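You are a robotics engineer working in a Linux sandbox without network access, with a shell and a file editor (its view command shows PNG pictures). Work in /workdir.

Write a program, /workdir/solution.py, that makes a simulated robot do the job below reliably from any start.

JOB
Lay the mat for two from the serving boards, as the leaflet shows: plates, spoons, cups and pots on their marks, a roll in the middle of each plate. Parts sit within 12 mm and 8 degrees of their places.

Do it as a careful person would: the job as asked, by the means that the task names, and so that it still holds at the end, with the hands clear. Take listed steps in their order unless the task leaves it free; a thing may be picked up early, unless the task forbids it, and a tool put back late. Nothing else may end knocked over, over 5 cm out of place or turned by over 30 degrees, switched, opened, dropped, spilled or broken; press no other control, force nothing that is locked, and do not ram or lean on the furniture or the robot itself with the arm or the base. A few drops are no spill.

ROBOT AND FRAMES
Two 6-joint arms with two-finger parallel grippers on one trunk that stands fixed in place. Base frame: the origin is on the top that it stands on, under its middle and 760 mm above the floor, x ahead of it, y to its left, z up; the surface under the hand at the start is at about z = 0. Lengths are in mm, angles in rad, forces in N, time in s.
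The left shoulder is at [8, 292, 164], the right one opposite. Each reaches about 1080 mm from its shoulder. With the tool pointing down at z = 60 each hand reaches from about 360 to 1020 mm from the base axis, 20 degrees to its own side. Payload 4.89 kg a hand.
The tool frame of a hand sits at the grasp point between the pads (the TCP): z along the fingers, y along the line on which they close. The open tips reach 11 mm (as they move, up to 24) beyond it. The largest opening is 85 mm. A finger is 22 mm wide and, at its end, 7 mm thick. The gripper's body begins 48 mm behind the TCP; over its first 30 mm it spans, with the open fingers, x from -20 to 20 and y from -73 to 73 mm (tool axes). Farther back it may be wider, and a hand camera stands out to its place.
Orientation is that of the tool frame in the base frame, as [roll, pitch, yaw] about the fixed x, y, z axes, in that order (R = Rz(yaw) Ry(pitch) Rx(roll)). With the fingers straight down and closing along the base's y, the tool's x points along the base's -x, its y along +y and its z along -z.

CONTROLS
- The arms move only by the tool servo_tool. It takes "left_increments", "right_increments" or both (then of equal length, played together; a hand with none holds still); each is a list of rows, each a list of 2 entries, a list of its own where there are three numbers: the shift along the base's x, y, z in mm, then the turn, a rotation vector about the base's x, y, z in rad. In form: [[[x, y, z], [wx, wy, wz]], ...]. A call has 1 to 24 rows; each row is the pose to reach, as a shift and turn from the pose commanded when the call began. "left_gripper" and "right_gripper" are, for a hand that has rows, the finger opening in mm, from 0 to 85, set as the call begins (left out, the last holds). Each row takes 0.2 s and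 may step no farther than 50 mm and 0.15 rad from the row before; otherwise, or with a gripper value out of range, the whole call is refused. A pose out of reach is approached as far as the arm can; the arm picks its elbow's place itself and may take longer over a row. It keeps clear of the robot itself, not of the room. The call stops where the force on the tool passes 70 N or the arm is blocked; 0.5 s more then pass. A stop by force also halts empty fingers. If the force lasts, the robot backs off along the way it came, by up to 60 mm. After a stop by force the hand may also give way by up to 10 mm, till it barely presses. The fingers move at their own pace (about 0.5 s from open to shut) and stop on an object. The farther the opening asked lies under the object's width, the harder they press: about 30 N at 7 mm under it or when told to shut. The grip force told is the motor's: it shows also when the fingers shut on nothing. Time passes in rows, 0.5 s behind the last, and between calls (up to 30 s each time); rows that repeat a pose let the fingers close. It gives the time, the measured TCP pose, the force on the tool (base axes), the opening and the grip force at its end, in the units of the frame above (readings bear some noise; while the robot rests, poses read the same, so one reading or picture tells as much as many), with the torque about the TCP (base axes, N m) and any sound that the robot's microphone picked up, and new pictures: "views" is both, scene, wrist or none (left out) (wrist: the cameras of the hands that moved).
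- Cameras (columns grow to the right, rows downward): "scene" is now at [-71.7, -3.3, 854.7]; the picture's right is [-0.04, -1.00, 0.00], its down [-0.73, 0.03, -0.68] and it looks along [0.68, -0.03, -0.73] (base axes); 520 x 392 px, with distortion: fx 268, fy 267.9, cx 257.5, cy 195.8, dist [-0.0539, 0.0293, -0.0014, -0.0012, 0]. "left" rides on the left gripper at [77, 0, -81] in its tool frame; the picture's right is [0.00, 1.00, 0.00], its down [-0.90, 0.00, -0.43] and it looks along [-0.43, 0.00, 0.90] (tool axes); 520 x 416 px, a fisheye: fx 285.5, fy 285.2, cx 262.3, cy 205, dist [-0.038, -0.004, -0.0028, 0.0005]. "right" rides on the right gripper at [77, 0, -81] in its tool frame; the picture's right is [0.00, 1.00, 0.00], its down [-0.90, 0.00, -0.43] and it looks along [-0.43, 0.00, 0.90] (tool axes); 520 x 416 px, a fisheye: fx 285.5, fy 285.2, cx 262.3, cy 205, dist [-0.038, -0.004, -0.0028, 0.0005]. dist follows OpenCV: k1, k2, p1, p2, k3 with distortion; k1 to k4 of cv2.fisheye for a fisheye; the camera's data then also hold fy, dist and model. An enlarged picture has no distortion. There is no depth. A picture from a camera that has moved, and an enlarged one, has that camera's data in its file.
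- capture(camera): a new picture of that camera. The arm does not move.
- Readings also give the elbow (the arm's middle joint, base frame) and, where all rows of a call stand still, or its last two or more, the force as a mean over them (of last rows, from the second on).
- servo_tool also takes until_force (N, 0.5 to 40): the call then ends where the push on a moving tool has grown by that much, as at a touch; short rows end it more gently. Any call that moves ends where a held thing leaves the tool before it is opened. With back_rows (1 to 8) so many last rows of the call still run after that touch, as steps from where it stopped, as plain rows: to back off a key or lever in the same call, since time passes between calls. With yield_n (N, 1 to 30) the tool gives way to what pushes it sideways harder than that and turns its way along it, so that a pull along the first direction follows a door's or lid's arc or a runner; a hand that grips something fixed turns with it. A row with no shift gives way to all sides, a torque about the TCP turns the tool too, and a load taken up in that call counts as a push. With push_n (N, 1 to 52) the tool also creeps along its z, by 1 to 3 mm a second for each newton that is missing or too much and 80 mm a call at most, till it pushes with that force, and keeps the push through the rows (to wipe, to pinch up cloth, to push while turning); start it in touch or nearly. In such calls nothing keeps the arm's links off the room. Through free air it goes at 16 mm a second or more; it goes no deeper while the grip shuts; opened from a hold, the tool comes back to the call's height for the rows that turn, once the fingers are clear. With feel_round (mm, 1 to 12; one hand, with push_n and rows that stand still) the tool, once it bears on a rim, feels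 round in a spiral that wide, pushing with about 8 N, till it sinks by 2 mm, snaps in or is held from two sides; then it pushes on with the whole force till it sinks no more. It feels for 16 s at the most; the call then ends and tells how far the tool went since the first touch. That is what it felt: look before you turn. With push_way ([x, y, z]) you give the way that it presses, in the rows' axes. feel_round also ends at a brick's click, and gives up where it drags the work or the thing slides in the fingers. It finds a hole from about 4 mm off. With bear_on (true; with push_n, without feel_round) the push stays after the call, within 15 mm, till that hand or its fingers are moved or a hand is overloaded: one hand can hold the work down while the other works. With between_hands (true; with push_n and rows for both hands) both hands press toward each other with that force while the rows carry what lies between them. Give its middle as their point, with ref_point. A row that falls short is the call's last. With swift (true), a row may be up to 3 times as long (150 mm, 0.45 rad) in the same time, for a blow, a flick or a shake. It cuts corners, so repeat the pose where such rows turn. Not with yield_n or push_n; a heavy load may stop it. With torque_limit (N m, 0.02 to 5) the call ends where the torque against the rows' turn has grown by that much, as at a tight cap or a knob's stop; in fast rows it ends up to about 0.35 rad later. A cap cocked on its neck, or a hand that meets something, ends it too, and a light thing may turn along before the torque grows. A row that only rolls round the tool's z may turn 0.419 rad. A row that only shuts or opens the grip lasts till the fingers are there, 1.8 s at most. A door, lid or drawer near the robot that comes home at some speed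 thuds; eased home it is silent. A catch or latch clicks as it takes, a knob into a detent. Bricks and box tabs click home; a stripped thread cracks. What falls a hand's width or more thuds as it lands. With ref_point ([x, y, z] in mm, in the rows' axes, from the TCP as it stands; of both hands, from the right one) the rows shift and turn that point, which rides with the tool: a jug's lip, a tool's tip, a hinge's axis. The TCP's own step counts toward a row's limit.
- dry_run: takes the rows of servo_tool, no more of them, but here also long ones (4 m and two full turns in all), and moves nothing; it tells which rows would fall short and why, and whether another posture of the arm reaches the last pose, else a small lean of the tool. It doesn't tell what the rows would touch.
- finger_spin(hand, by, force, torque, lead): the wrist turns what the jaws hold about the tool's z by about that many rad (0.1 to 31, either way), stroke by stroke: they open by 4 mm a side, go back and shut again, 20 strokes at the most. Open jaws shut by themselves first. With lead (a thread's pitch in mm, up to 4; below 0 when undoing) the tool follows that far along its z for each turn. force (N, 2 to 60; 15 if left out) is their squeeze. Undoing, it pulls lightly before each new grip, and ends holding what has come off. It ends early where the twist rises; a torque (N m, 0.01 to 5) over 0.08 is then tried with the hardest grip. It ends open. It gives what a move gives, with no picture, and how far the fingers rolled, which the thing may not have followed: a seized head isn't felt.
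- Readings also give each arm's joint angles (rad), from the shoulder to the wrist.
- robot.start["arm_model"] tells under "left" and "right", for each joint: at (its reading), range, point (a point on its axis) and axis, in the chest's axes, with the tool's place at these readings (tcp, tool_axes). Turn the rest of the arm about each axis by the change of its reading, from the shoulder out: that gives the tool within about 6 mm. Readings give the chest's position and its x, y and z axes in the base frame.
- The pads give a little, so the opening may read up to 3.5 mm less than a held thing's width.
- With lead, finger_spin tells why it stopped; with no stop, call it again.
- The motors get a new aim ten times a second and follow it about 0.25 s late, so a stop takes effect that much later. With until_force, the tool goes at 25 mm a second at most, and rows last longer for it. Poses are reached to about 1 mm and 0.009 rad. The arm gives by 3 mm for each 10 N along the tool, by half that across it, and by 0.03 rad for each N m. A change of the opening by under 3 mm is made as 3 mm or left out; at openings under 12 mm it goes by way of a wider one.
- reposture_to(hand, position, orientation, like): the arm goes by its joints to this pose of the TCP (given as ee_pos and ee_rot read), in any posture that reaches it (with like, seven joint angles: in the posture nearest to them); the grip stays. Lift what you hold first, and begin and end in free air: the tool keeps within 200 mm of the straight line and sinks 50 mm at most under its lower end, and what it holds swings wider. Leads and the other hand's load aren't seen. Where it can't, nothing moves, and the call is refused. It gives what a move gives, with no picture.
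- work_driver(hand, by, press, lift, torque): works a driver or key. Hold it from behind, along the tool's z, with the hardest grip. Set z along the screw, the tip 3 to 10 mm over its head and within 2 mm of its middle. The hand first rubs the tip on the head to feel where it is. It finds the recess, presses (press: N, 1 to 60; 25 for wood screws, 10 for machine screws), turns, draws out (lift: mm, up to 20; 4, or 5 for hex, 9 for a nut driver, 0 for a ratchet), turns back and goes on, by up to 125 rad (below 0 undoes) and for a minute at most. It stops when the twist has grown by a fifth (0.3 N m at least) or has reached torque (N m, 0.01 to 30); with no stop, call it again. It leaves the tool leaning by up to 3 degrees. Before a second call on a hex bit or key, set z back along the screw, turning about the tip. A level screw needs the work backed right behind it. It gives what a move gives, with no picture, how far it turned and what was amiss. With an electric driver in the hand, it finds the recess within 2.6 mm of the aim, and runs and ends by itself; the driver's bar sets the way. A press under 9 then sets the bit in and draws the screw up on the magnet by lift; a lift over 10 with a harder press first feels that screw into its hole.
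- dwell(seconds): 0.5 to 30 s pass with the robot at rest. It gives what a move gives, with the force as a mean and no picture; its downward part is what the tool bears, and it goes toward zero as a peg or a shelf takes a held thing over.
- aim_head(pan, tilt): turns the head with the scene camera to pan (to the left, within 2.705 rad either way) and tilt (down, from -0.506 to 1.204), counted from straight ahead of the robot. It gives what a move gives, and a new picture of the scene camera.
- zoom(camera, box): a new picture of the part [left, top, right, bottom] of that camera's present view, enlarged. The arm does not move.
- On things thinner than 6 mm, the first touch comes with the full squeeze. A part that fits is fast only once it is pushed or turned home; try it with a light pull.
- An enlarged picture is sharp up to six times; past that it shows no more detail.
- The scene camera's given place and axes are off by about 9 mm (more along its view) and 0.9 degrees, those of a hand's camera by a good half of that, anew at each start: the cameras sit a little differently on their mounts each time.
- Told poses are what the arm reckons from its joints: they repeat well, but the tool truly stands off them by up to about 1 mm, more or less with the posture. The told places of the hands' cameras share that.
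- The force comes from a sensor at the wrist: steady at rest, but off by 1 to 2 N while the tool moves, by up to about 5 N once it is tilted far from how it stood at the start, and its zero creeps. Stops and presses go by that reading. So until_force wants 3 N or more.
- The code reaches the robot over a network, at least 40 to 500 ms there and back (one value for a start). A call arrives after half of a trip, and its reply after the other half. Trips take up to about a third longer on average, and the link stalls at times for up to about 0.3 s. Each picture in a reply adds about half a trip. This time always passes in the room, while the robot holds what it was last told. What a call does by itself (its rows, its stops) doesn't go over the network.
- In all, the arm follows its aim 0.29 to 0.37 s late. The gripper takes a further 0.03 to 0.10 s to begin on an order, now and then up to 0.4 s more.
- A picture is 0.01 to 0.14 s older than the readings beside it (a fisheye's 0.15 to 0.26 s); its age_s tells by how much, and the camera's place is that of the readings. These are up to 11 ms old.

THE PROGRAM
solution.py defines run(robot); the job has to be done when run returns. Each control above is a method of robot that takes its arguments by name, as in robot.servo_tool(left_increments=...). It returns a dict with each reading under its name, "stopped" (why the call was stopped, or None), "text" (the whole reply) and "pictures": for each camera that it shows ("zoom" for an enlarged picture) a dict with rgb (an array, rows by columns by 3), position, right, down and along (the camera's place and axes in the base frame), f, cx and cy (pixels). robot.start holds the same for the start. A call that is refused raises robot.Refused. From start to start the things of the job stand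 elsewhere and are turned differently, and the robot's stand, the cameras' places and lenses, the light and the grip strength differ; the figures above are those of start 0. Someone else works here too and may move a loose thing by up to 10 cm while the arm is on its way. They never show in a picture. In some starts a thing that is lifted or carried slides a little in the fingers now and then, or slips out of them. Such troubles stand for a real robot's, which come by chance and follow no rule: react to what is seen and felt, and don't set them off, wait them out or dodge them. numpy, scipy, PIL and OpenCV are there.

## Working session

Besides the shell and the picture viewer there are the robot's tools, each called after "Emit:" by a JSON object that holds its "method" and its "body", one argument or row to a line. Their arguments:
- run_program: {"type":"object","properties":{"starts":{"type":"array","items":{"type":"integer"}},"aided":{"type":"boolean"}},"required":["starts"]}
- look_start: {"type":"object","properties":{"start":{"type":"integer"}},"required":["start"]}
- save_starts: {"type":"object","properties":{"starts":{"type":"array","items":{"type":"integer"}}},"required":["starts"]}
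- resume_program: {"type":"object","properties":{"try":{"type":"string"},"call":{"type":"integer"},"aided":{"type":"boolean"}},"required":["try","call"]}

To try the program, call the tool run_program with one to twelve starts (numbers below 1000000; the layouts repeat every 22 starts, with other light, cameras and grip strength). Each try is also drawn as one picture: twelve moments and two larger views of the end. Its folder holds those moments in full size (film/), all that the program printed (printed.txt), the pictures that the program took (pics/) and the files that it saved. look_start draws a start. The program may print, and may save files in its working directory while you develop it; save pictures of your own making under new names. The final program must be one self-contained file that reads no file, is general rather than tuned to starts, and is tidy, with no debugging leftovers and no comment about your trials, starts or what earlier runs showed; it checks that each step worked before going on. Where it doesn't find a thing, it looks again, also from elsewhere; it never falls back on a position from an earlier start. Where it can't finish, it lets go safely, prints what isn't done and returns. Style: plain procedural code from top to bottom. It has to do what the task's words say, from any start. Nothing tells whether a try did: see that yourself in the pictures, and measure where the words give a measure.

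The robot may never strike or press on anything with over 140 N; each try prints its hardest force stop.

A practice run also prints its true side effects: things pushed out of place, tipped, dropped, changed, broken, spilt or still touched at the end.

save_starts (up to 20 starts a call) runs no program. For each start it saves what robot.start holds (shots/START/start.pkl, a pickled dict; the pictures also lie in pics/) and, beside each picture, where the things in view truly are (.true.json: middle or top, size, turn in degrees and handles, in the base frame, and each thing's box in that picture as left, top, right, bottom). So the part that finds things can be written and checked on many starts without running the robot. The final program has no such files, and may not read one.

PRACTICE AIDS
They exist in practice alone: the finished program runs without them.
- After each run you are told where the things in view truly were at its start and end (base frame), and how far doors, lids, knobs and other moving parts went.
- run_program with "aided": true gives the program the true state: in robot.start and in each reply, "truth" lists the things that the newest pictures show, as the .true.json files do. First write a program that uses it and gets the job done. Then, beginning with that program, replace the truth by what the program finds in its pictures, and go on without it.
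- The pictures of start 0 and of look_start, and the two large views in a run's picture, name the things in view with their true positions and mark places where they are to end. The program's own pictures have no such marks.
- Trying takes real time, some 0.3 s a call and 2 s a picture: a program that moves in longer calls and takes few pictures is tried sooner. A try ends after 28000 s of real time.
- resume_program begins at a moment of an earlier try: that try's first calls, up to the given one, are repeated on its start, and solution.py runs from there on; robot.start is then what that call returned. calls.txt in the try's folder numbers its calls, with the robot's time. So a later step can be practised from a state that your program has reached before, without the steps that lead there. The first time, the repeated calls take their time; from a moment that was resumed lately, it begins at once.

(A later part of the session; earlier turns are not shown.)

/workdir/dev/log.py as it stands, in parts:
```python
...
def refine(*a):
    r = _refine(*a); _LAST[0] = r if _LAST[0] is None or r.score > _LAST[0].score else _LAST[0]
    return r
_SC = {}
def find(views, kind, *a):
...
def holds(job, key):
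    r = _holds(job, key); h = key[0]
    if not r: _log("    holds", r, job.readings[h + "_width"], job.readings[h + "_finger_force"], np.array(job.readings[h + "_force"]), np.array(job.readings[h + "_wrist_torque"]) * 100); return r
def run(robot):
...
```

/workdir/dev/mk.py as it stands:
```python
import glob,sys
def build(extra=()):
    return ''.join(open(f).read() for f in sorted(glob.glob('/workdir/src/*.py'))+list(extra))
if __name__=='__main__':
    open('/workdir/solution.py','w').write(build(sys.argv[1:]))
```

```bash
cd /workdir && python - <<'E'
s=open('dev/log.py').read()
s=s.replace('* 100); return r','* 100)\n    return r')
open('dev/log.py','w').write(s)
E
grep -n -A8 "MOVE ('right', 'salt" runs/017_start17/log.txt | cut -c1-200 | grep -v "print\|locate\|^--" | head -60; grep -n "salt pot  " runs/017_start17/log.txt | tail -12 | cut -c1-160; grep -n "sound" runs/017_start17/log.txt | head
```

```text
706:[1763] MOVE ('right', 'salt pot') cost 37 [ 892.5 -558.1   45.1] -> [ 642.2 -317.5   41. ] tool [ 892.5 -558.1   61.1] [-0.2  2.5 -9.7] [ 642.2 -317.5   57. ] [-0.6  2.4 -9.7] lift 100
707-[1765]     servo r 6 uf 3.5 pos [ 891.8 -557.9  106. ] F [ 0.6 -1.3 -0.7] w 56.1 ff 0.1 |  []
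708-[1766]     close look True [-0.2  2.2  0.1] 0.33
709-[1767]     servo r 13 uf 3.5 pos [ 892.8 -558.2   61.1] F [-0.2 -0.9 -0.8] w 56.1 ff 0.0 |  []
710-[1768]     servo r 4 uf None pos [ 892.8 -558.3   61.5] F [-0.4 -1.  -0.5] w 36.0 ff 41.9 |  []
711-[1769]     servo r 4 uf None pos [ 892.8 -558.3   61.4] F [-0.2 -1.1 -0.7] w 48.3 ff 0.0 |  []
712-[1770] TROUBLE the fingers missed the salt pot
720:[1798] MOVE ('right', 'salt pot') cost 37 [ 893.1 -557.8   45.3] -> [ 642.2 -317.5   41. ] tool [ 893.1 -557.8   61.3] [ 0.5  2.4 -9.7] [ 642.2 -317.5   57. ] [ 0.   2.5 -9.7] lift 100
721-[1800]     servo r 6 uf 3.5 pos [ 892.9 -557.9  106.3] F [-0.1 -1.5 -0.9] w 56.4 ff 0.1 |  []
722-[1801]     close look True [-0.4 -1.7  2. ] 0.36
723-[1802]     servo r 13 uf 3.5 pos [ 892.9 -557.5   61.4] F [ 0.1 -1.6 -1.2] w 56.4 ff 0.0 |  []
724-[1803]     servo r 4 uf None pos [ 893.  -557.6   61.8] F [ 0.2 -1.1  1.3] w 35.7 ff 33.8 |  []
725-[1804]     servo r 4 uf None pos [ 893.  -557.5   60.9] F [ 0.2 -1.2 -1.2] w 48.3 ff 0.2 |  []
726-[1805] TROUBLE the fingers missed the salt pot
734:[1833] MOVE ('right', 'salt pot') cost 37 [ 893.4 -557.9   45. ] -> [ 642.2 -317.5   41. ] tool [ 893.4 -557.9   61. ] [ 0.1  2.5 -9.7] [ 642.2 -317.5   57. ] [-0.6  2.4 -9.7] lift 100
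735-[1835]     servo r 6 uf 3.5 pos [ 893.5 -557.8  105.9] F [ 0.2 -1.  -1.1] w 56.4 ff 0.1 |  []
736-[1836]     close look True [-0.1 -0.6 -0.1] 0.35
737-[1837]     servo r 13 uf 3.5 pos [ 893.4 -558.5   60.9] F [-0.2 -0.9 -0.6] w 56.4 ff 0.1 |  []
738-[1838]     servo r 4 uf None pos [ 893.4 -558.7   61.4] F [ 0.  -0.9 -1. ] w 35.7 ff 38.0 |  []
739-[1839]     servo r 4 uf None pos [ 893.3 -558.7   61.3] F [ 0.2 -1.3 -1.1] w 48.3 ff 0.0 |  []
740-[1840] TROUBLE the fingers missed the salt pot
748:[1868] MOVE ('right', 'salt pot') cost 37 [ 893.8 -558.    45.2] -> [ 642.2 -317.5   41. ] tool [ 893.8 -558.    61.2] [-0.4  2.4 -9.7] [ 642.2 -317.5   57. ] [-0.6  2.4 -9.7] lift 100
749-[1870]     servo r 6 uf 3.5 pos [ 894.3 -558.   106.2] F [-0.2 -1.4 -0.6] w 56.4 ff 0.0 |  []
750-[1871]     close look True [-0.1 -0.4  0. ] 0.37
751-[1872]     servo r 13 uf 3.5 pos [ 893.8 -558.3   61.3] F [ 0.3 -1.4 -0.4] w 56.4 ff 0.1 |  []
752-[1873]     servo r 4 uf None pos [ 893.8 -558.3   61.6] F [ 0.6 -1.5 -0.6] w 35.7 ff 41.9 |  []
753-[1874]     servo r 4 uf None pos [ 893.8 -558.3   61.5] F [ 0.2 -1.4 -0.5] w 48.3 ff 0.1 |  []
754-[1875] TROUBLE the fingers missed the salt pot
762:[1903] MOVE ('right', 'salt pot') cost 37 [ 893.9 -557.8   45.4] -> [ 642.2 -317.5   41. ] tool [ 893.9 -557.8   61.4] [ 1.   2.3 -9.7] [ 642.2 -317.5   57. ] [ 0.6  2.4 -9.7] lift 100
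763-[1905]     servo r 6 uf 3.5 pos [ 894.1 -557.9  106.8] F [ 0.4 -1.2 -1. ] w 56.4 ff 0.1 |  []
764-[1906]     close look True [0.1 0.8 0.7] 0.31
765-[1907]     servo r 13 uf 3.5 pos [ 894.  -557.9   61. ] F [-0.3 -1.6 -0.5] w 56.4 ff 0.1 |  []
766-[1908]     servo r 4 uf None pos [ 893.9 -558.    61.3] F [-0.4 -1.7 -0.4] w 36.0 ff 41.4 |  []
767-[1909]     servo r 4 uf None pos [ 893.9 -558.    61.3] F [-0.4 -1.6 -0.6] w 48.3 ff 0.0 |  []
768-[1910] TROUBLE the fingers missed the salt pot
312:[777]      salt pot      [ 892.6 -558.    45.2] yaw -111.3 tilt 0 sc 0.41    err [ 0.6 -1.   0.2] yaw 0.0 tilt 0
424:[1059]      salt pot      [ 892.6 -558.    45.1] yaw -112.8 tilt 0 sc 0.41    err [ 0.6 -1.   0.1] yaw 0.0 tilt 0
438:[1095]      salt pot      [ 892.5 -558.1   45. ] yaw -119.0 tilt 0 sc 0.41    err [ 0.5 -1.1  0. ] yaw 0.0 tilt 0
452:[1131]      salt pot      [ 892.6 -558.    44.9] yaw -119.6 tilt 0 sc 0.40    err [ 0.6 -1.  -0.1] yaw 0.0 tilt 0
466:[1166]      salt pot      [ 892.5 -558.    45.3] yaw -125.2 tilt 0 sc 0.40    err [ 0.5 -1.   0.3] yaw 0.0 tilt 0
480:[1202]      salt pot      [ 892.3 -558.    45.3] yaw -128.5 tilt 0 sc 0.41    err [ 0.3 -1.   0.3] yaw 0.0 tilt 0
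494:[1237]      salt pot      [ 892.5 -558.1   45. ] yaw -135.6 tilt 0 sc 0.40    err [ 0.5 -1.1  0. ] yaw 0.0 tilt 0
508:[1272]      salt pot      [ 892.5 -558.1   45.1] yaw -146.5 tilt 0 sc 0.41    err [ 0.5 -1.1  0.1] yaw 0.0 tilt 0
718:[1798]      salt pot      [ 893.1 -557.8   45.3] yaw -11.6 tilt 0 sc 0.40    err [ 1.1 -0.8  0.3] yaw 0.0 tilt 0
732:[1833]      salt pot      [ 893.4 -557.9   45. ] yaw -2.5 tilt 0 sc 0.41    err [ 0.4 -0.9  0. ] yaw 0.0 tilt 0
746:[1868]      salt pot      [ 893.8 -558.    45.2] yaw -5.9 tilt 0 sc 0.41    err [ 0.8 -1.   0.2] yaw 0.0 tilt 0
760:[1903]      salt pot      [ 893.9 -557.8   45.4] yaw -7.8 tilt 0 sc 0.40    err [ 0.9 -0.8  0.4] yaw 0.0 tilt 0
```

```bash
cd /workdir && sed -n 768,800p runs/017_start17/log.txt | cut -c1-200; ls runs/017_start17/pics | tail -70 | grep png | tr '\n' ' '
```

```text
[1910] TROUBLE the fingers missed the salt pot
[1938]   print [760.9 -40.3   4.   -0.4] [] 0.88
[1938]   locate right 17.9s clock 4813.6 board [ 725.  -508.3    8.     0. ] flask 0
[1938]      plate         [ 675.6 -543.2   21.5] yaw 0.0 tilt 0 sc 0.57    err [ 0.6 -0.2 -0.5] yaw 0.0 tilt 0
[1938]      spoon         [ 666.2 -390.2   14.3] yaw -2.3 tilt 0 sc 0.35    err [-0.8 -0.2 -1.7] yaw -0.3 tilt 0
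[1938]      cup           [ 893.  -341.3   43.7] yaw 26.4 tilt 6 sc 0.32    err [2.  0.7 1.7] yaw 0.0 tilt 7
[1938]      MISSING ('right', 'salt pot') 0.1541138657774938
[1938]      roll          [ 855.3 -480.8   29. ] yaw 179.5 tilt 0 sc 0.47    err [ 0.3 -0.8  1. ] yaw -0.5 tilt 0
[1952]   print [760.9 -40.3   4.   -0.3] [] 0.88
[1952]   locate right 19.9s clock 4859.2 board [ 725.  -508.3    8.     0. ] flask 0
[1952]      plate         [ 675.6 -543.    21.5] yaw 0.0 tilt 0 sc 0.57    err [ 0.6  0.  -0.5] yaw 0.0 tilt 0
[1952]      spoon         [ 666.3 -390.2   14.3] yaw -2.2 tilt 0 sc 0.34    err [-0.7 -0.2 -1.7] yaw -0.2 tilt 0
[1952]      cup           [ 892.3 -341.7   44.2] yaw 33.9 tilt 6 sc 0.33    err [1.3 0.3 2.2] yaw 0.0 tilt 7
[1952]      MISSING ('right', 'salt pot') 0.15389280395210292
[1952]      roll          [ 855.3 -480.8   28.9] yaw 179.2 tilt 0 sc 0.46    err [ 0.3 -0.8  0.9] yaw -0.8 tilt 0
[1980]   print [760.9 -40.3   4.   -0.1] [] 0.88
[1980]   locate right 15.8s clock 4934.0 board [ 725.  -508.3    8.     0. ] flask 0
[1980]      plate         [ 675.6 -543.    21.5] yaw 0.0 tilt 0 sc 0.58    err [ 0.6  0.  -0.5] yaw 0.0 tilt 0
[1980]      spoon         [ 666.2 -390.3   14.6] yaw -2.2 tilt 0 sc 0.35    err [-0.8 -0.3 -1.4] yaw -0.2 tilt 0
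[1980]      cup           [ 893.1 -341.1   43.7] yaw 37.1 tilt 6 sc 0.32    err [2.1 0.9 1.7] yaw 0.0 tilt 7
[1980]      MISSING ('right', 'salt pot') 0.16288746499901666
[1980]      roll          [ 855.2 -480.8   29.2] yaw 178.9 tilt 0 sc 0.48    err [ 0.2 -0.8  1.2] yaw -1.1 tilt 0
[1994]   print [760.  -40.6   4.   -0.5] [] 0.84
[1994]   locate left 1.5s clock 4976.6 board [739.8 429.6   8.    0. ] flask 1980
[1994]      plate         [689.7 463.4  21.5] yaw -0.0 tilt 0 sc 0.53    err [-1.3  0.4 -0.5] yaw 0.0 tilt 0
[1994]      spoon         [657.9 266.2   8.2] yaw 0.0 tilt 0 sc 0.36    err [-2.1 -0.8 -1.8] yaw 0.0 tilt 2
[1994]      cup           [890.3 316.9  43.3] yaw -46.7 tilt 0 sc 0.34    err [-1.7 -2.1 -0.7] yaw 0.0 tilt 0
[1994]      toothpick pot [832.8 629.8  18.7] yaw 82.1 tilt 90 sc 0.26    err [-2.2 -1.2  0.7] yaw 0.0 tilt 90
[1994]      roll          [869.2 399.3  28.1] yaw 179.9 tilt 0 sc 0.46    err [-0.8 -0.7  0.1] yaw -0.1 tilt 0
918_zoom.png 920_zoom.png 922_zoom.png 924_zoom.png 926_zoom.png 928_zoom.png 930_zoom.png 932_zoom.png 934_zoom.png 937_zoom.png 939_zoom.png 941_zoom.png 943_zoom.png 946_left.png 952_zoom.png 954_zoom.png 956_zoom.png 958_zoom.png 960_zoom.png 962_zoom.png 964_zoom.png 966_zoom.png 968_zoom.png 970_zoom.png 972_zoom.png 974_zoom.png 976_zoom.png 978_zoom.png 982_left.png 988_zoom.png 990_zoom.png 992_zoom.png 994_zoom.png 996_zoom.png 998_zoom.png 
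```

```bash
cd /workdir && sed -n 1903,1916p runs/017_start17/calls.txt | cut -c1-250; ls runs/017_start17/pics | grep png | sort -n | tail -50 | tr '\n' ' '; grep -n "^\[19[01]" runs/017_start17/log.txt | cut -c1-200
```

```text
1903 4730.8 s zoom
1904 4744.0 s servo_tool
1905 4746.4 s servo_tool
1906 4746.8 s capture
1907 4750.8 s servo_tool
1908 4752.9 s servo_tool
1909 4755.1 s servo_tool
1910 4757.9 s servo_tool
1911 4762.9 s servo_tool
1912 4763.2 s zoom
1913 4766.5 s servo_tool
1914 4766.9 s zoom
1915 4771.0 s servo_tool
1916 4771.4 s zoom
1966_zoom.png 1968_zoom.png 1970_zoom.png 1972_zoom.png 1974_zoom.png 1976_zoom.png 1978_zoom.png 1981_right.png 1987_zoom.png 1989_zoom.png 1991_zoom.png 1993_zoom.png 1995_zoom.png 1997_zoom.png 1999_zoom.png 2001_zoom.png 2003_zoom.png 2005_zoom.png 2007_zoom.png 2009_zoom.png 2011_zoom.png 2013_zoom.png 2015_zoom.png 2017_zoom.png 2019_zoom.png 2021_zoom.png 2023_zoom.png 2025_zoom.png 2027_zoom.png 2030_zoom.png 2032_zoom.png 2034_zoom.png 2036_zoom.png 2038_zoom.png 2040_zoom.png 2042_zoom.png 2044_zoom.png 2046_zoom.png 2048_zoom.png 2050_zoom.png 2052_zoom.png 2054_zoom.png 2056_zoom.png 2058_zoom.png 2060_zoom.png 2062_zoom.png 2064_zoom.png 2066_zoom.png 2068_zoom.png 2070_zoom.png 755:[1903]   print [760.8 -40.3   4.   -0.2] [] 0.88
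756:[1903]   locate right 8.2s clock 4730.4 board [ 725.  -508.3    8.     0. ] flask 0
757:[1903]      plate         [ 675.6 -543.2   21.5] yaw 0.0 tilt 0 sc 0.57    err [ 0.6 -0.2 -0.5] yaw 0.0 tilt 0
758:[1903]      spoon         [ 666.2 -390.2   14.5] yaw -2.2 tilt 0 sc 0.35    err [-0.8 -0.2 -1.5] yaw -0.2 tilt 0
759:[1903]      cup           [ 892.5 -341.4   44. ] yaw 18.4 tilt 6 sc 0.32    err [1.5 0.6 2. ] yaw 0.0 tilt 7
760:[1903]      salt pot      [ 893.9 -557.8   45.4] yaw -7.8 tilt 0 sc 0.40    err [ 0.9 -0.8  0.4] yaw 0.0 tilt 0
761:[1903]      roll          [ 855.2 -480.9   29.6] yaw 178.3 tilt 0 sc 0.46    err [ 0.2 -0.9  1.6] yaw -1.7 tilt 0
762:[1903] MOVE ('right', 'salt pot') cost 37 [ 893.9 -557.8   45.4] -> [ 642.2 -317.5   41. ] tool [ 893.9 -557.8   61.4] [ 1.   2.3 -9.7] [ 642.2 -317.5   57. ] [ 0.6  2.4 -9.7] lift 100
763:[1905]     servo r 6 uf 3.5 pos [ 894.1 -557.9  106.8] F [ 0.4 -1.2 -1. ] w 56.4 ff 0.1 |  []
764:[1906]     close look True [0.1 0.8 0.7] 0.31
765:[1907]     servo r 13 uf 3.5 pos [ 894.  -557.9   61. ] F [-0.3 -1.6 -0.5] w 56.4 ff 0.1 |  []
766:[1908]     servo r 4 uf None pos [ 893.9 -558.    61.3] F [-0.4 -1.7 -0.4] w 36.0 ff 41.4 |  []
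767:[1909]     servo r 4 uf None pos [ 893.9 -558.    61.3] F [-0.4 -1.6 -0.6] w 48.3 ff 0.0 |  []
768:[1910] TROUBLE the fingers missed the salt pot
```

```bash
cd /workdir && cat > dev/sheet.py <<'E'
import sys,glob,os,cv2,numpy as np
def nums(run): return sorted({int(os.path.basename(f).split('_')[0]) for f in glob.glob(run+'/pics/*.png')})
def sheet(run,ns,out,cols=4,w=390):
    ims=[]
    for n in ns:
        f=glob.glob('%s/pics/%03d_*.png'%(run,n))[0]; im=cv2.imread(f); im=cv2.resize(im,(w,int(w*0.9)),interpolation=cv2.INTER_AREA); cv2.putText(im,str(n),(5,20),0,0.6,(0,255,255),2); ims.append(im)
    while len(ims)%cols: ims.append(ims[0]*0)
    cv2.imwrite(out,np.vstack([np.hstack(ims[i:i+cols]) for i in range(0,len(ims),cols)]))
if __name__=='__main__':
    run=sys.argv[1]; a,b=int(sys.argv[2]),int(sys.argv[3])
    sheet(run,[n for n in nums(run) if a<=n<=b],'/workdir/v/sheet.png')
E
python dev/sheet.py runs/017_start17 1981 2001
```

```text
(no output)
```

View /workdir/v/sheet.png

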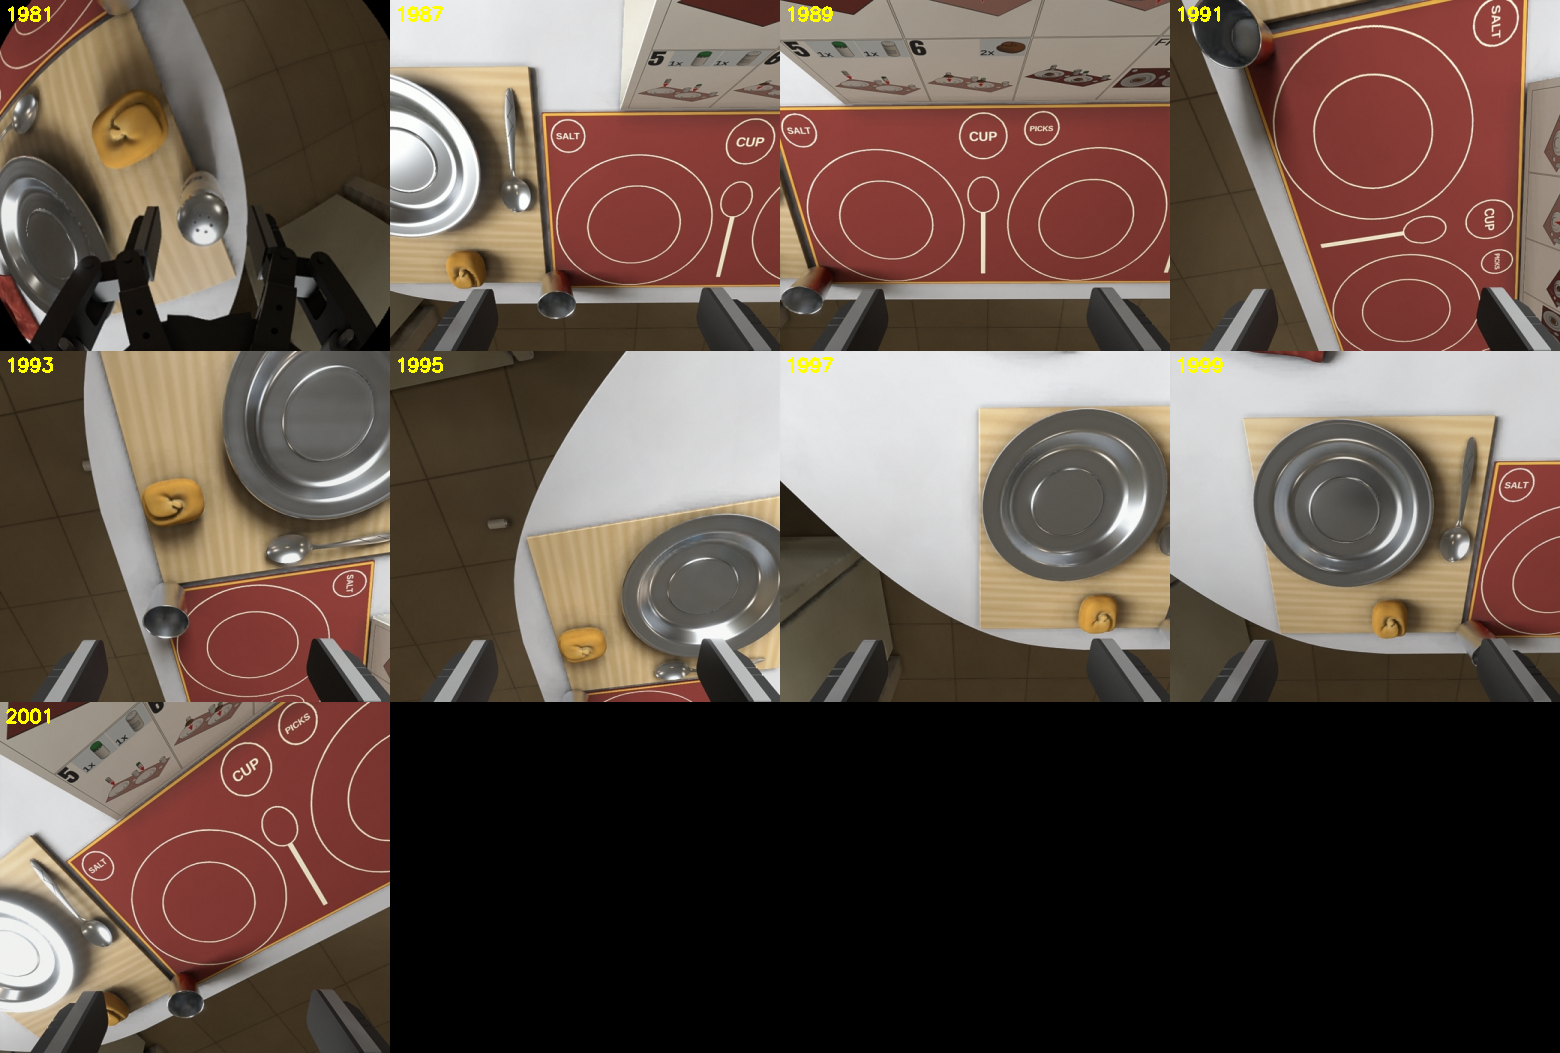

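```bash
cd /workdir && rm -rf runs/017_start2/pics runs/017_start10/pics && python dev/mk.py dev/log.py && tail -12 solution.py | cut -c1-150
```

```text
def take_view(*a, **k):
    v = _take_view(*a, **k); _P[0] += 1; v.number = _P[0]; return v
_still = still_there
def still_there(job, key):
    _LAST[0] = None
    r = _still(job, key); _log("    close look", r, _LAST[0].pose[0] - job.parts[key][0], "%.2f" % _LAST[0].score); return r
def holds(job, key):
    r = _holds(job, key); h = key[0]
    if not r: _log("    holds", r, job.readings[h + "_width"], job.readings[h + "_finger_force"], np.array(job.readings[h + "_force"]), np.array(job.r
    return r
def run(robot):
    _run(_Robot(robot))
```

Emit:
{"method": "run_program", "body": {
  "starts": [10],
  "aided": true
}}

```text
start 10: the program ran to its end; ended at 923 s after 351 calls; force stops 0; side effects: none; picture: runs/018_start10/film.png
truly, at the start (base frame, mm): dinner plate middle [645.0, -608.0, 22.0], turned 88.0 degrees; table spoon middle [761.0, -380.0, 14.0], turned -82.0 degrees; steel cup middle [894.0, -366.0, 44.0], turned 80.0 degrees; bread roll middle [855.0, -480.0, 28.0], turned 180.0 degrees; salt pot middle [876.0, -600.0, 45.0], turned 116.0 degrees; dinner plate middle [620.0, 458.0, 22.0], turned 0.0 degrees; table spoon middle [720.0, 305.0, 16.0], turned 180.0 degrees; steel cup middle [582.0, 225.0, 25.0], turned 156.0 degrees; bread roll middle [806.0, 505.0, 28.0], turned -27.0 degrees; toothpick pot middle [787.0, 407.0, 45.0], turned -88.0 degrees; table laying leaflet middle [535.0, -40.0, 143.0], turned 90.0 degrees; red cloth middle [408.0, -651.0, 13.0], its own corners [[357.0, -520.0, 3.0], [331.0, -669.0, 6.0], [351.0, -742.0, 23.0], [466.0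, -549.0, 21.0]], 51% lying open; spoon middle [426.0, -875.0, 8.0], turned 90.0 degrees; bag of rolls middle [253.0, 80.0, 30.0]; printed table mat middle [760.0, -40.0, 2.0], turned 90.0 degrees; pot holder middle [292.0, 287.0, 9.0]
truly, at the end (base frame, mm): dinner plate middle [787.0, -224.0, 18.0], turned 119.0 degrees; table spoon middle [799.0, -78.0, 12.0], turned 180.0 degrees; steel cup middle [652.0, -77.0, 40.0], turned 107.0 degrees; bread roll middle [787.0, -223.0, 27.0], turned 90.0 degrees; salt pot middle [643.0, -318.0, 41.0], turned 130.0 degrees; dinner plate middle [787.0, 80.0, 18.0], turned 30.0 degrees; table spoon middle [798.0, 223.0, 12.0], turned 180.0 degrees; steel cup middle [650.0, 222.0, 40.0], turned 45.0 degrees; bread roll middle [787.0, 77.0, 27.0], turned 91.0 degrees; toothpick pot middle [642.0, -1.0, 41.0], turned -118.0 degrees; orange flask middle [600.0, 655.0, 124.0], turned -90.0 degrees; left serving board middle [725.0, -510.0, 4.0], turned 90.0 degrees; right serving board middle [740.0, 430.0, 4.0], turned 90.0 degrees; drinking bottle middle [570.0, 785.0, 117.0], turned -90.0 degrees
the mat is laid
```

```bash
cd /workdir; grep -v "^\[[0-9]*\]      [a-z]\|print\|locate" runs/018_start10/log.txt | cut -c1-170
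```

```text
[38] MOVE ('right', 'spoon') cost 59 [ 761.8 -380.    13.8] -> [ 664.  -443.    16.5] tool [ 761.8 -380.    35.2] [  0.   0. -10.] [ 664.  -443.    37.9] [  0.   0. -10.]
[40]     servo r 10 uf 3.5 pos [ 761.4 -379.9   80.8] F [ 1.1  0.2 -0.6] w 22.0 ff 0.1 |  []
[41]     close look True [ 0.3 -0.3  1.1] 0.33
[42]     servo r 13 uf 3.5 pos [ 762.4 -380.    35.4] F [ 0.8  0.2 -0.4] w 22.0 ff 0.1 |  []
[43]     servo r 4 uf None pos [ 762.4 -380.    35.5] F [ 1.3  0.  -0.8] w 8.4 ff 37.7 |  []
[47]     servo r 5 uf 3.5 pos [ 664.5 -443.5   37.6] F [0.3 0.2 0.3] w 8.4 ff 37.8 | stopped in row 5 (right hand): the force on the tool changed by as muc []
[48]     servo r 4 uf None pos [ 664.5 -443.5   37.6] F [0.4 0.5 0.6] w 16.3 ff 0.1 |  []
[63] MOVE ('right', 'plate') cost 44 [ 645.8 -608.8   21.5] -> [ 787.2 -222.9   17.5] tool [ 591.7 -702.4   37.3] [ 4.2  7.3 -5.4] [ 787.2 -331.    33.3] [ 0.   8.4 -5.4]
[65]     servo r 12 uf 3.5 pos [ 572.9 -735.2   71.3] F [-0.4 -2.4  0. ] w 23.9 ff 0.1 |  []
[66]     close look True [0.9 1.3 1.2] 0.34
[67]     servo r 15 uf 3.5 pos [ 592.1 -702.7   37.5] F [-1.6 -2.6 -0.1] w 23.9 ff 0.0 |  []
[68]     servo r 4 uf None pos [ 592.7 -702.5   38.1] F [-1.4 -3.8  3.4] w 12.0 ff 37.9 |  []
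[69]     servo r 13 uf None pos [ 591.1 -702.4  161. ] F [-1.3 -3.3 -2.6] w 5.5 ff 36.5 |  []
[70]     servo r 21 uf None pos [ 786.8 -330.9  162.2] F [-1.3 -3.  -2.4] w 5.5 ff 36.5 |  []
[71]     servo r 24 uf 20 pos [ 788.5 -328.8   49.5] F [-2.7 -3.7  5.8] w 10.1 ff 37.8 |  []
[72]     servo r 3 uf 20 pos [ 787.6 -331.6   34.3] F [-2.8 -3.8  6. ] w 12.3 ff 37.9 |  []
[73]     servo r 4 uf None pos [ 788.2 -330.6   35.4] F [-1.8 -2.8 -1. ] w 23.9 ff 0.1 |  []
[88] MOVE ('left', 'plate') cost 56 [620.4 457.1  21.5] -> [786.4  77.2  17.5] tool [697.5 534.2  39.3] [-5.4 -5.4 -6.4] [814.6 182.4  35.3] [-2.  -7.4 -6.4] lift 160
[90]     servo l 11 uf 3.5 pos [721.4 559.   78.5] F [1.6 1.3 1. ] w 23.9 ff 0.0 |  []
[91]     close look True [-1.2  1.2  0.4] 0.23
[92]     servo l 15 uf 3.5 pos [697.7 533.5  39.6] F [2.2 1.6 0.5] w 23.9 ff 0.0 |  []
[93]     servo l 4 uf None pos [697.2 533.2  40.6] F [2.3 1.  3. ] w 15.6 ff 37.4 |  []
[96]     servo l 24 uf 20 pos [811.  167.5  88.4] F [ 1.2 -1.2  5.9] w 7.6 ff 37.7 |  []
[97]     servo l 13 uf 20 pos [815.7 182.9  35.1] F [1.  0.9 6.1] w 16.0 ff 37.4 |  []
[98]     servo l 4 uf None pos [815.5 182.4  35.1] F [2.  0.6 0.2] w 24.3 ff 0.0 |  []
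[113] MOVE ('right', 'spoon') cost 42 [ 665.8 -444.7   13.8] -> [800.3 -77.2  12.5] tool [ 665.8 -444.7   35.2] [  0.   0. -10.] [800.3 -77.2  33.9] [  0.   0. -10.] lift
[115]     servo r 10 uf 3.5 pos [ 666.3 -444.6   80.9] F [ 0.9  0.5 -1.3] w 21.7 ff 0.0 |  []
[116]     close look True [ 0.1 -0.3  1. ] 0.29
[117]     servo r 13 uf 3.5 pos [ 665.8 -445.3   35.4] F [-0.4  0.9 -1.3] w 21.7 ff 0.1 |  []
[118]     servo r 4 uf None pos [ 665.7 -445.2   35.4] F [-0.4  0.5 -1.7] w 8.4 ff 37.9 |  []
[121]     servo r 13 uf 3.5 pos [800.5 -77.6  31.5] F [-0.7  1.1 -1. ] w 8.4 ff 37.4 | stopped in row 13 (right hand): the force on the tool changed by as mu []
[122]     servo r 4 uf None pos [800.5 -77.6  31.4] F [ 0.   0.9 -1.3] w 16.7 ff 0.0 |  []
[137] MOVE ('left', 'spoon') cost 45 [720.9 304.4  14.4] -> [799.4 223.4  12.5] tool [720.9 304.4  35.2] [  0.   0. -10.] [799.4 223.4  33.3] [  0.   0. -10.] lift 45
[139]     servo l 10 uf 3.5 pos [720.8 304.6  80.4] F [ 0.1 -0.4 -0.7] w 21.7 ff 0.1 |  []
[140]     close look True [-0.4 -0.1  2.2] 0.37
[141]     servo l 13 uf 3.5 pos [721.  304.2  35.2] F [-0.3 -0.3  1. ] w 21.7 ff 0.0 |  []
[142]     servo l 4 uf None pos [721.  304.1  35.2] F [-0.4 -0.5  0.8] w 8.4 ff 37.9 |  []
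[145]     servo l 9 uf 3.5 pos [799.6 223.   31.1] F [-0.2 -0.4  0.3] w 8.4 ff 37.9 | stopped in row 9 (left hand): the force on the tool changed by as much []
[146]     servo l 4 uf None pos [799.6 223.1  31.1] F [ 0.1 -0.3 -0.1] w 16.7 ff 0.0 |  []
[161] MOVE ('right', 'cup') cost 32 [ 893.9 -367.2   43.5] -> [653.1 -77.2  40. ] tool [ 893.9 -367.2   59.5] [-1.9  1.6 -9.7] [653.1 -77.2  56. ] [-2.4  0.6 -9.7] lift 7
[163]     servo r 6 uf 3.5 pos [ 893.9 -367.   104.3] F [-1.   0.3 -1.5] w 73.9 ff 0.1 |  []
[164]     close look True [-0.1  1.7 -1.1] 0.32
[165]     servo r 13 uf 3.5 pos [ 894.  -367.    59.5] F [ 0.5  0.  -1. ] w 73.9 ff 0.1 |  []
[166]     servo r 4 uf None pos [ 894.  -367.2   59.5] F [ 0.1  0.7 -0.9] w 55.3 ff 35.7 |  []
[169]     servo r 14 uf 3.5 pos [653.1 -76.9  55.4] F [-0.1  0.2  0.2] w 55.3 ff 35.6 | stopped in row 14 (right hand): the force on the tool changed by as mu []
[170]     servo r 4 uf None pos [653.1 -76.9  55.4] F [-0.2  1.  -0.8] w 65.9 ff 0.0 |  []
[186] MOVE ('left', 'cup') cost 93 [583.  225.1  25.8] -> [630.8 339.2  35.3] tool [582.7 220.5  28.3] [-0.3 -5.  -8.7] [627.6 336.   37.7] [-3.5 -3.5 -8.7] lift 34
[188]     servo l 12 uf 3.5 pos [582.8 220.4  73. ] F [1.3 0.7 0.1] w 74.5 ff 0.0 |  []
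[189]     close look True [ 0.5 -1.9  0.7] 0.29
[190]     servo l 13 uf 3.5 pos [582.8 220.4  28.7] F [0.6 0.5 0.2] w 74.5 ff 0.1 |  []
[191]     servo l 4 uf None pos [583.  220.5  28.9] F [0.7 0.6 2. ] w 53.2 ff 37.1 |  []
[194]     servo l 5 uf 3.5 pos [627.6 336.4  36.9] F [1.4 0.9 1.1] w 53.2 ff 37.5 | stopped in row 5 (left hand): the force on the tool changed by as much []
[195]     servo l 4 uf None pos [627.6 336.4  36.9] F [1.3 0.5 0.7] w 65.5 ff 0.0 |  []
[210] MOVE ('left', 'cup') cost 39 [630.5 338.6  33.3] -> [652.2 223.2  40. ] tool [626.4 334.2  33.3] [ 2.9  3.1 -9.1] [652.2 223.2  46. ] [-7.8 -4.5 -4.2] lift 32
[212]     servo l 11 uf 3.5 pos [626.2 334.5  78.5] F [-0.5 -0.7 -0.6] w 74.5 ff 0.1 |  []
[213]     close look True [-3.6 -3.4 -1. ] 0.14
[214]     servo l 13 uf 3.5 pos [626.8 333.9  33.3] F [-0.7 -0.5 -0.4] w 74.5 ff 0.1 |  []
[215]     servo l 4 uf None pos [626.8 333.9  33.6] F [-1.5 -0.3  2. ] w 52.8 ff 37.6 |  []
[218]     servo l 6 uf 3.5 pos [651.8 223.4  49.2] F [ 3.3  0.4 -0.3] w 52.8 ff 36.0 | stopped in row 6 (left hand): the force on the tool changed by as much []
[219]     servo l 4 uf None pos [652.8 223.3  49.2] F [ 2.9  0.2 -0.4] w 66.3 ff 0.2 |  []
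[234] MOVE ('left', 'toothpick pot') cost 49 [786.1 405.8  44.6] -> [642.2  -1.2  41. ] tool [786.1 405.8  60.6] [-2.2  1.2 -9.7] [642.2  -1.2  57. ] [-1.2  2.1 -9.7] lif
[237]     servo l 6 uf 3.5 pos [786.4 405.9 105.7] F [ 0.2 -0.2 -0.1] w 56.4 ff 0.0 |  []
[238]     close look True [ 3.5 -0.8  1.2] 0.58
[239]     servo l 13 uf 3.5 pos [785.9 405.6  60.7] F [ 0.1 -0.4 -0.5] w 56.4 ff 0.1 |  []
[240]     servo l 4 uf None pos [786.  405.6  60.9] F [-0.1 -0.3  2.4] w 35.5 ff 36.8 |  []
[243]     servo l 19 uf 3.5 pos [642.4  -1.   56.9] F [0.3 0.3 0.9] w 35.5 ff 36.9 | stopped in row 19 (left hand): the force on the tool changed by as muc []
[244]     servo l 4 uf None pos [642.4  -1.   56.9] F [0.4 0.4 0.4] w 48.1 ff 0.0 |  []
[259] MOVE ('right', 'salt pot') cost 33 [ 877.1 -601.    45.2] -> [ 643.1 -318.1   41. ] tool [ 877.1 -601.    61.2] [ 1.7  1.8 -9.7] [ 643.1 -318.1   57. ] [ 1.2  2.1 -
[261]     servo r 6 uf 3.5 pos [ 877.3 -600.9  107.2] F [ 0.5  0.4 -0.9] w 56.0 ff 0.1 |  []
[262]     close look True [0.4 0.1 0.3] 0.33
[263]     servo r 13 uf 3.5 pos [ 877.3 -600.9   61.2] F [-0.1 -0.1 -1.4] w 56.0 ff 0.1 |  []
[264]     servo r 4 uf None pos [ 877.2 -601.    61.2] F [-0.1  0.6 -1.2] w 35.9 ff 37.4 |  []
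[267]     servo r 14 uf 3.5 pos [ 643.  -317.7   57.3] F [0.1 0.3 0.1] w 35.9 ff 37.3 | stopped in row 14 (right hand): the force on the tool changed by as mu []
[268]     servo r 4 uf None pos [ 643.  -317.7   57.3] F [ 0.2  0.1 -0.7] w 48.8 ff 0.0 |  []
[283] MOVE ('right', 'roll') cost 47 [ 855.9 -481.    28.3] -> [ 787.5 -224.3   26.5] tool [ 855.9 -481.    35.3] [  0.   0. -10.] [ 787.5 -224.3   33.5] [  0.   0. -10.]
[285]     servo r 10 uf 3.5 pos [ 856.  -481.1   79.9] F [ 0.5 -0.1 -0.4] w 72.4 ff 0.0 |  []
[286]     close look True [ 0.3 -0.1 -0. ] 0.43
[287]     servo r 13 uf 3.5 pos [ 855.5 -480.8   35.3] F [ 1.1 -0.2 -1.9] w 72.4 ff 0.0 |  []
[288]     servo r 4 uf None pos [ 855.5 -480.8   35.3] F [ 0.6 -0.4 -1.5] w 60.4 ff 0.1 |  []
[289]     servo r 4 uf None pos [ 855.5 -480.8   35.3] F [ 0.7 -0.4 -1.7] w 56.4 ff 0.0 |  []
[290]     servo r 4 uf None pos [ 855.6 -480.8   35. ] F [ 1.4  0.4 -1.1] w 52.4 ff 0.3 | stopped in row 4 (right hand): the held thing left the tool; the comma []
[291]     servo r 4 uf None pos [ 855.6 -480.9   35.9] F [ 1.3 -0.1  1.1] w 47.7 ff 3.0 |  []
[294]     servo r 13 uf 3.5 pos [ 787.7 -224.1   34. ] F [ 1.   0.2 -0.7] w 47.7 ff 3.2 |  []
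[295]     servo r 4 uf None pos [ 787.6 -224.2   33.2] F [ 0.4  0.5 -1.8] w 61.9 ff 0.2 |  []
[310] MOVE ('left', 'roll') cost 63 [806.  504.2  28.1] -> [786.8  78.6  26.5] tool [806.  504.2  35.1] [-2.6  1.4 -9.6] [786.8  78.6  33.5] [-0.  -3.  -9.6] lift 70
[312]     servo l 10 uf 3.5 pos [806.1 504.2  79.7] F [-0.2  0.5 -1. ] w 72.0 ff 0.1 |  []
[313]     close look True [-0.1  0.3  1.1] 0.53
[314]     servo l 13 uf 3.5 pos [806.4 504.4  35.8] F [ 0.2 -0.4 -0.4] w 72.0 ff 0.0 |  []
[315]     servo l 4 uf None pos [806.4 504.4  35.7] F [ 0.2 -0.3 -0.6] w 60.0 ff 0.0 |  []
[316]     servo l 4 uf None pos [806.4 504.4  35.7] F [ 0.2 -0.6 -0.5] w 56.0 ff 0.1 |  []
[317]     servo l 4 uf None pos [806.4 504.3  35.8] F [ 0.2 -0.3 -0.2] w 52.4 ff 0.6 |  []
[318]     servo l 4 uf None pos [806.6 504.4  36.4] F [ 0.  -0.5  1.3] w 47.7 ff 3.1 |  []
[321]     servo l 12 uf 3.5 pos [786.7  78.3  34.5] F [ 0.2  0.8 -0.1] w 47.7 ff 2.3 |  []
[322]     servo l 4 uf None pos [786.6  78.3  34.5] F [0.3 0.9 0. ] w 61.9 ff 0.0 |  []
```

```bash
cd /workdir && ls runs/018_start10; cat runs/018_start10/printed.txt | head
```

```text
calls.txt
film
film.png
log.txt
pics
printed.txt
solution.py
surveys.pkl
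the mat is laid
```

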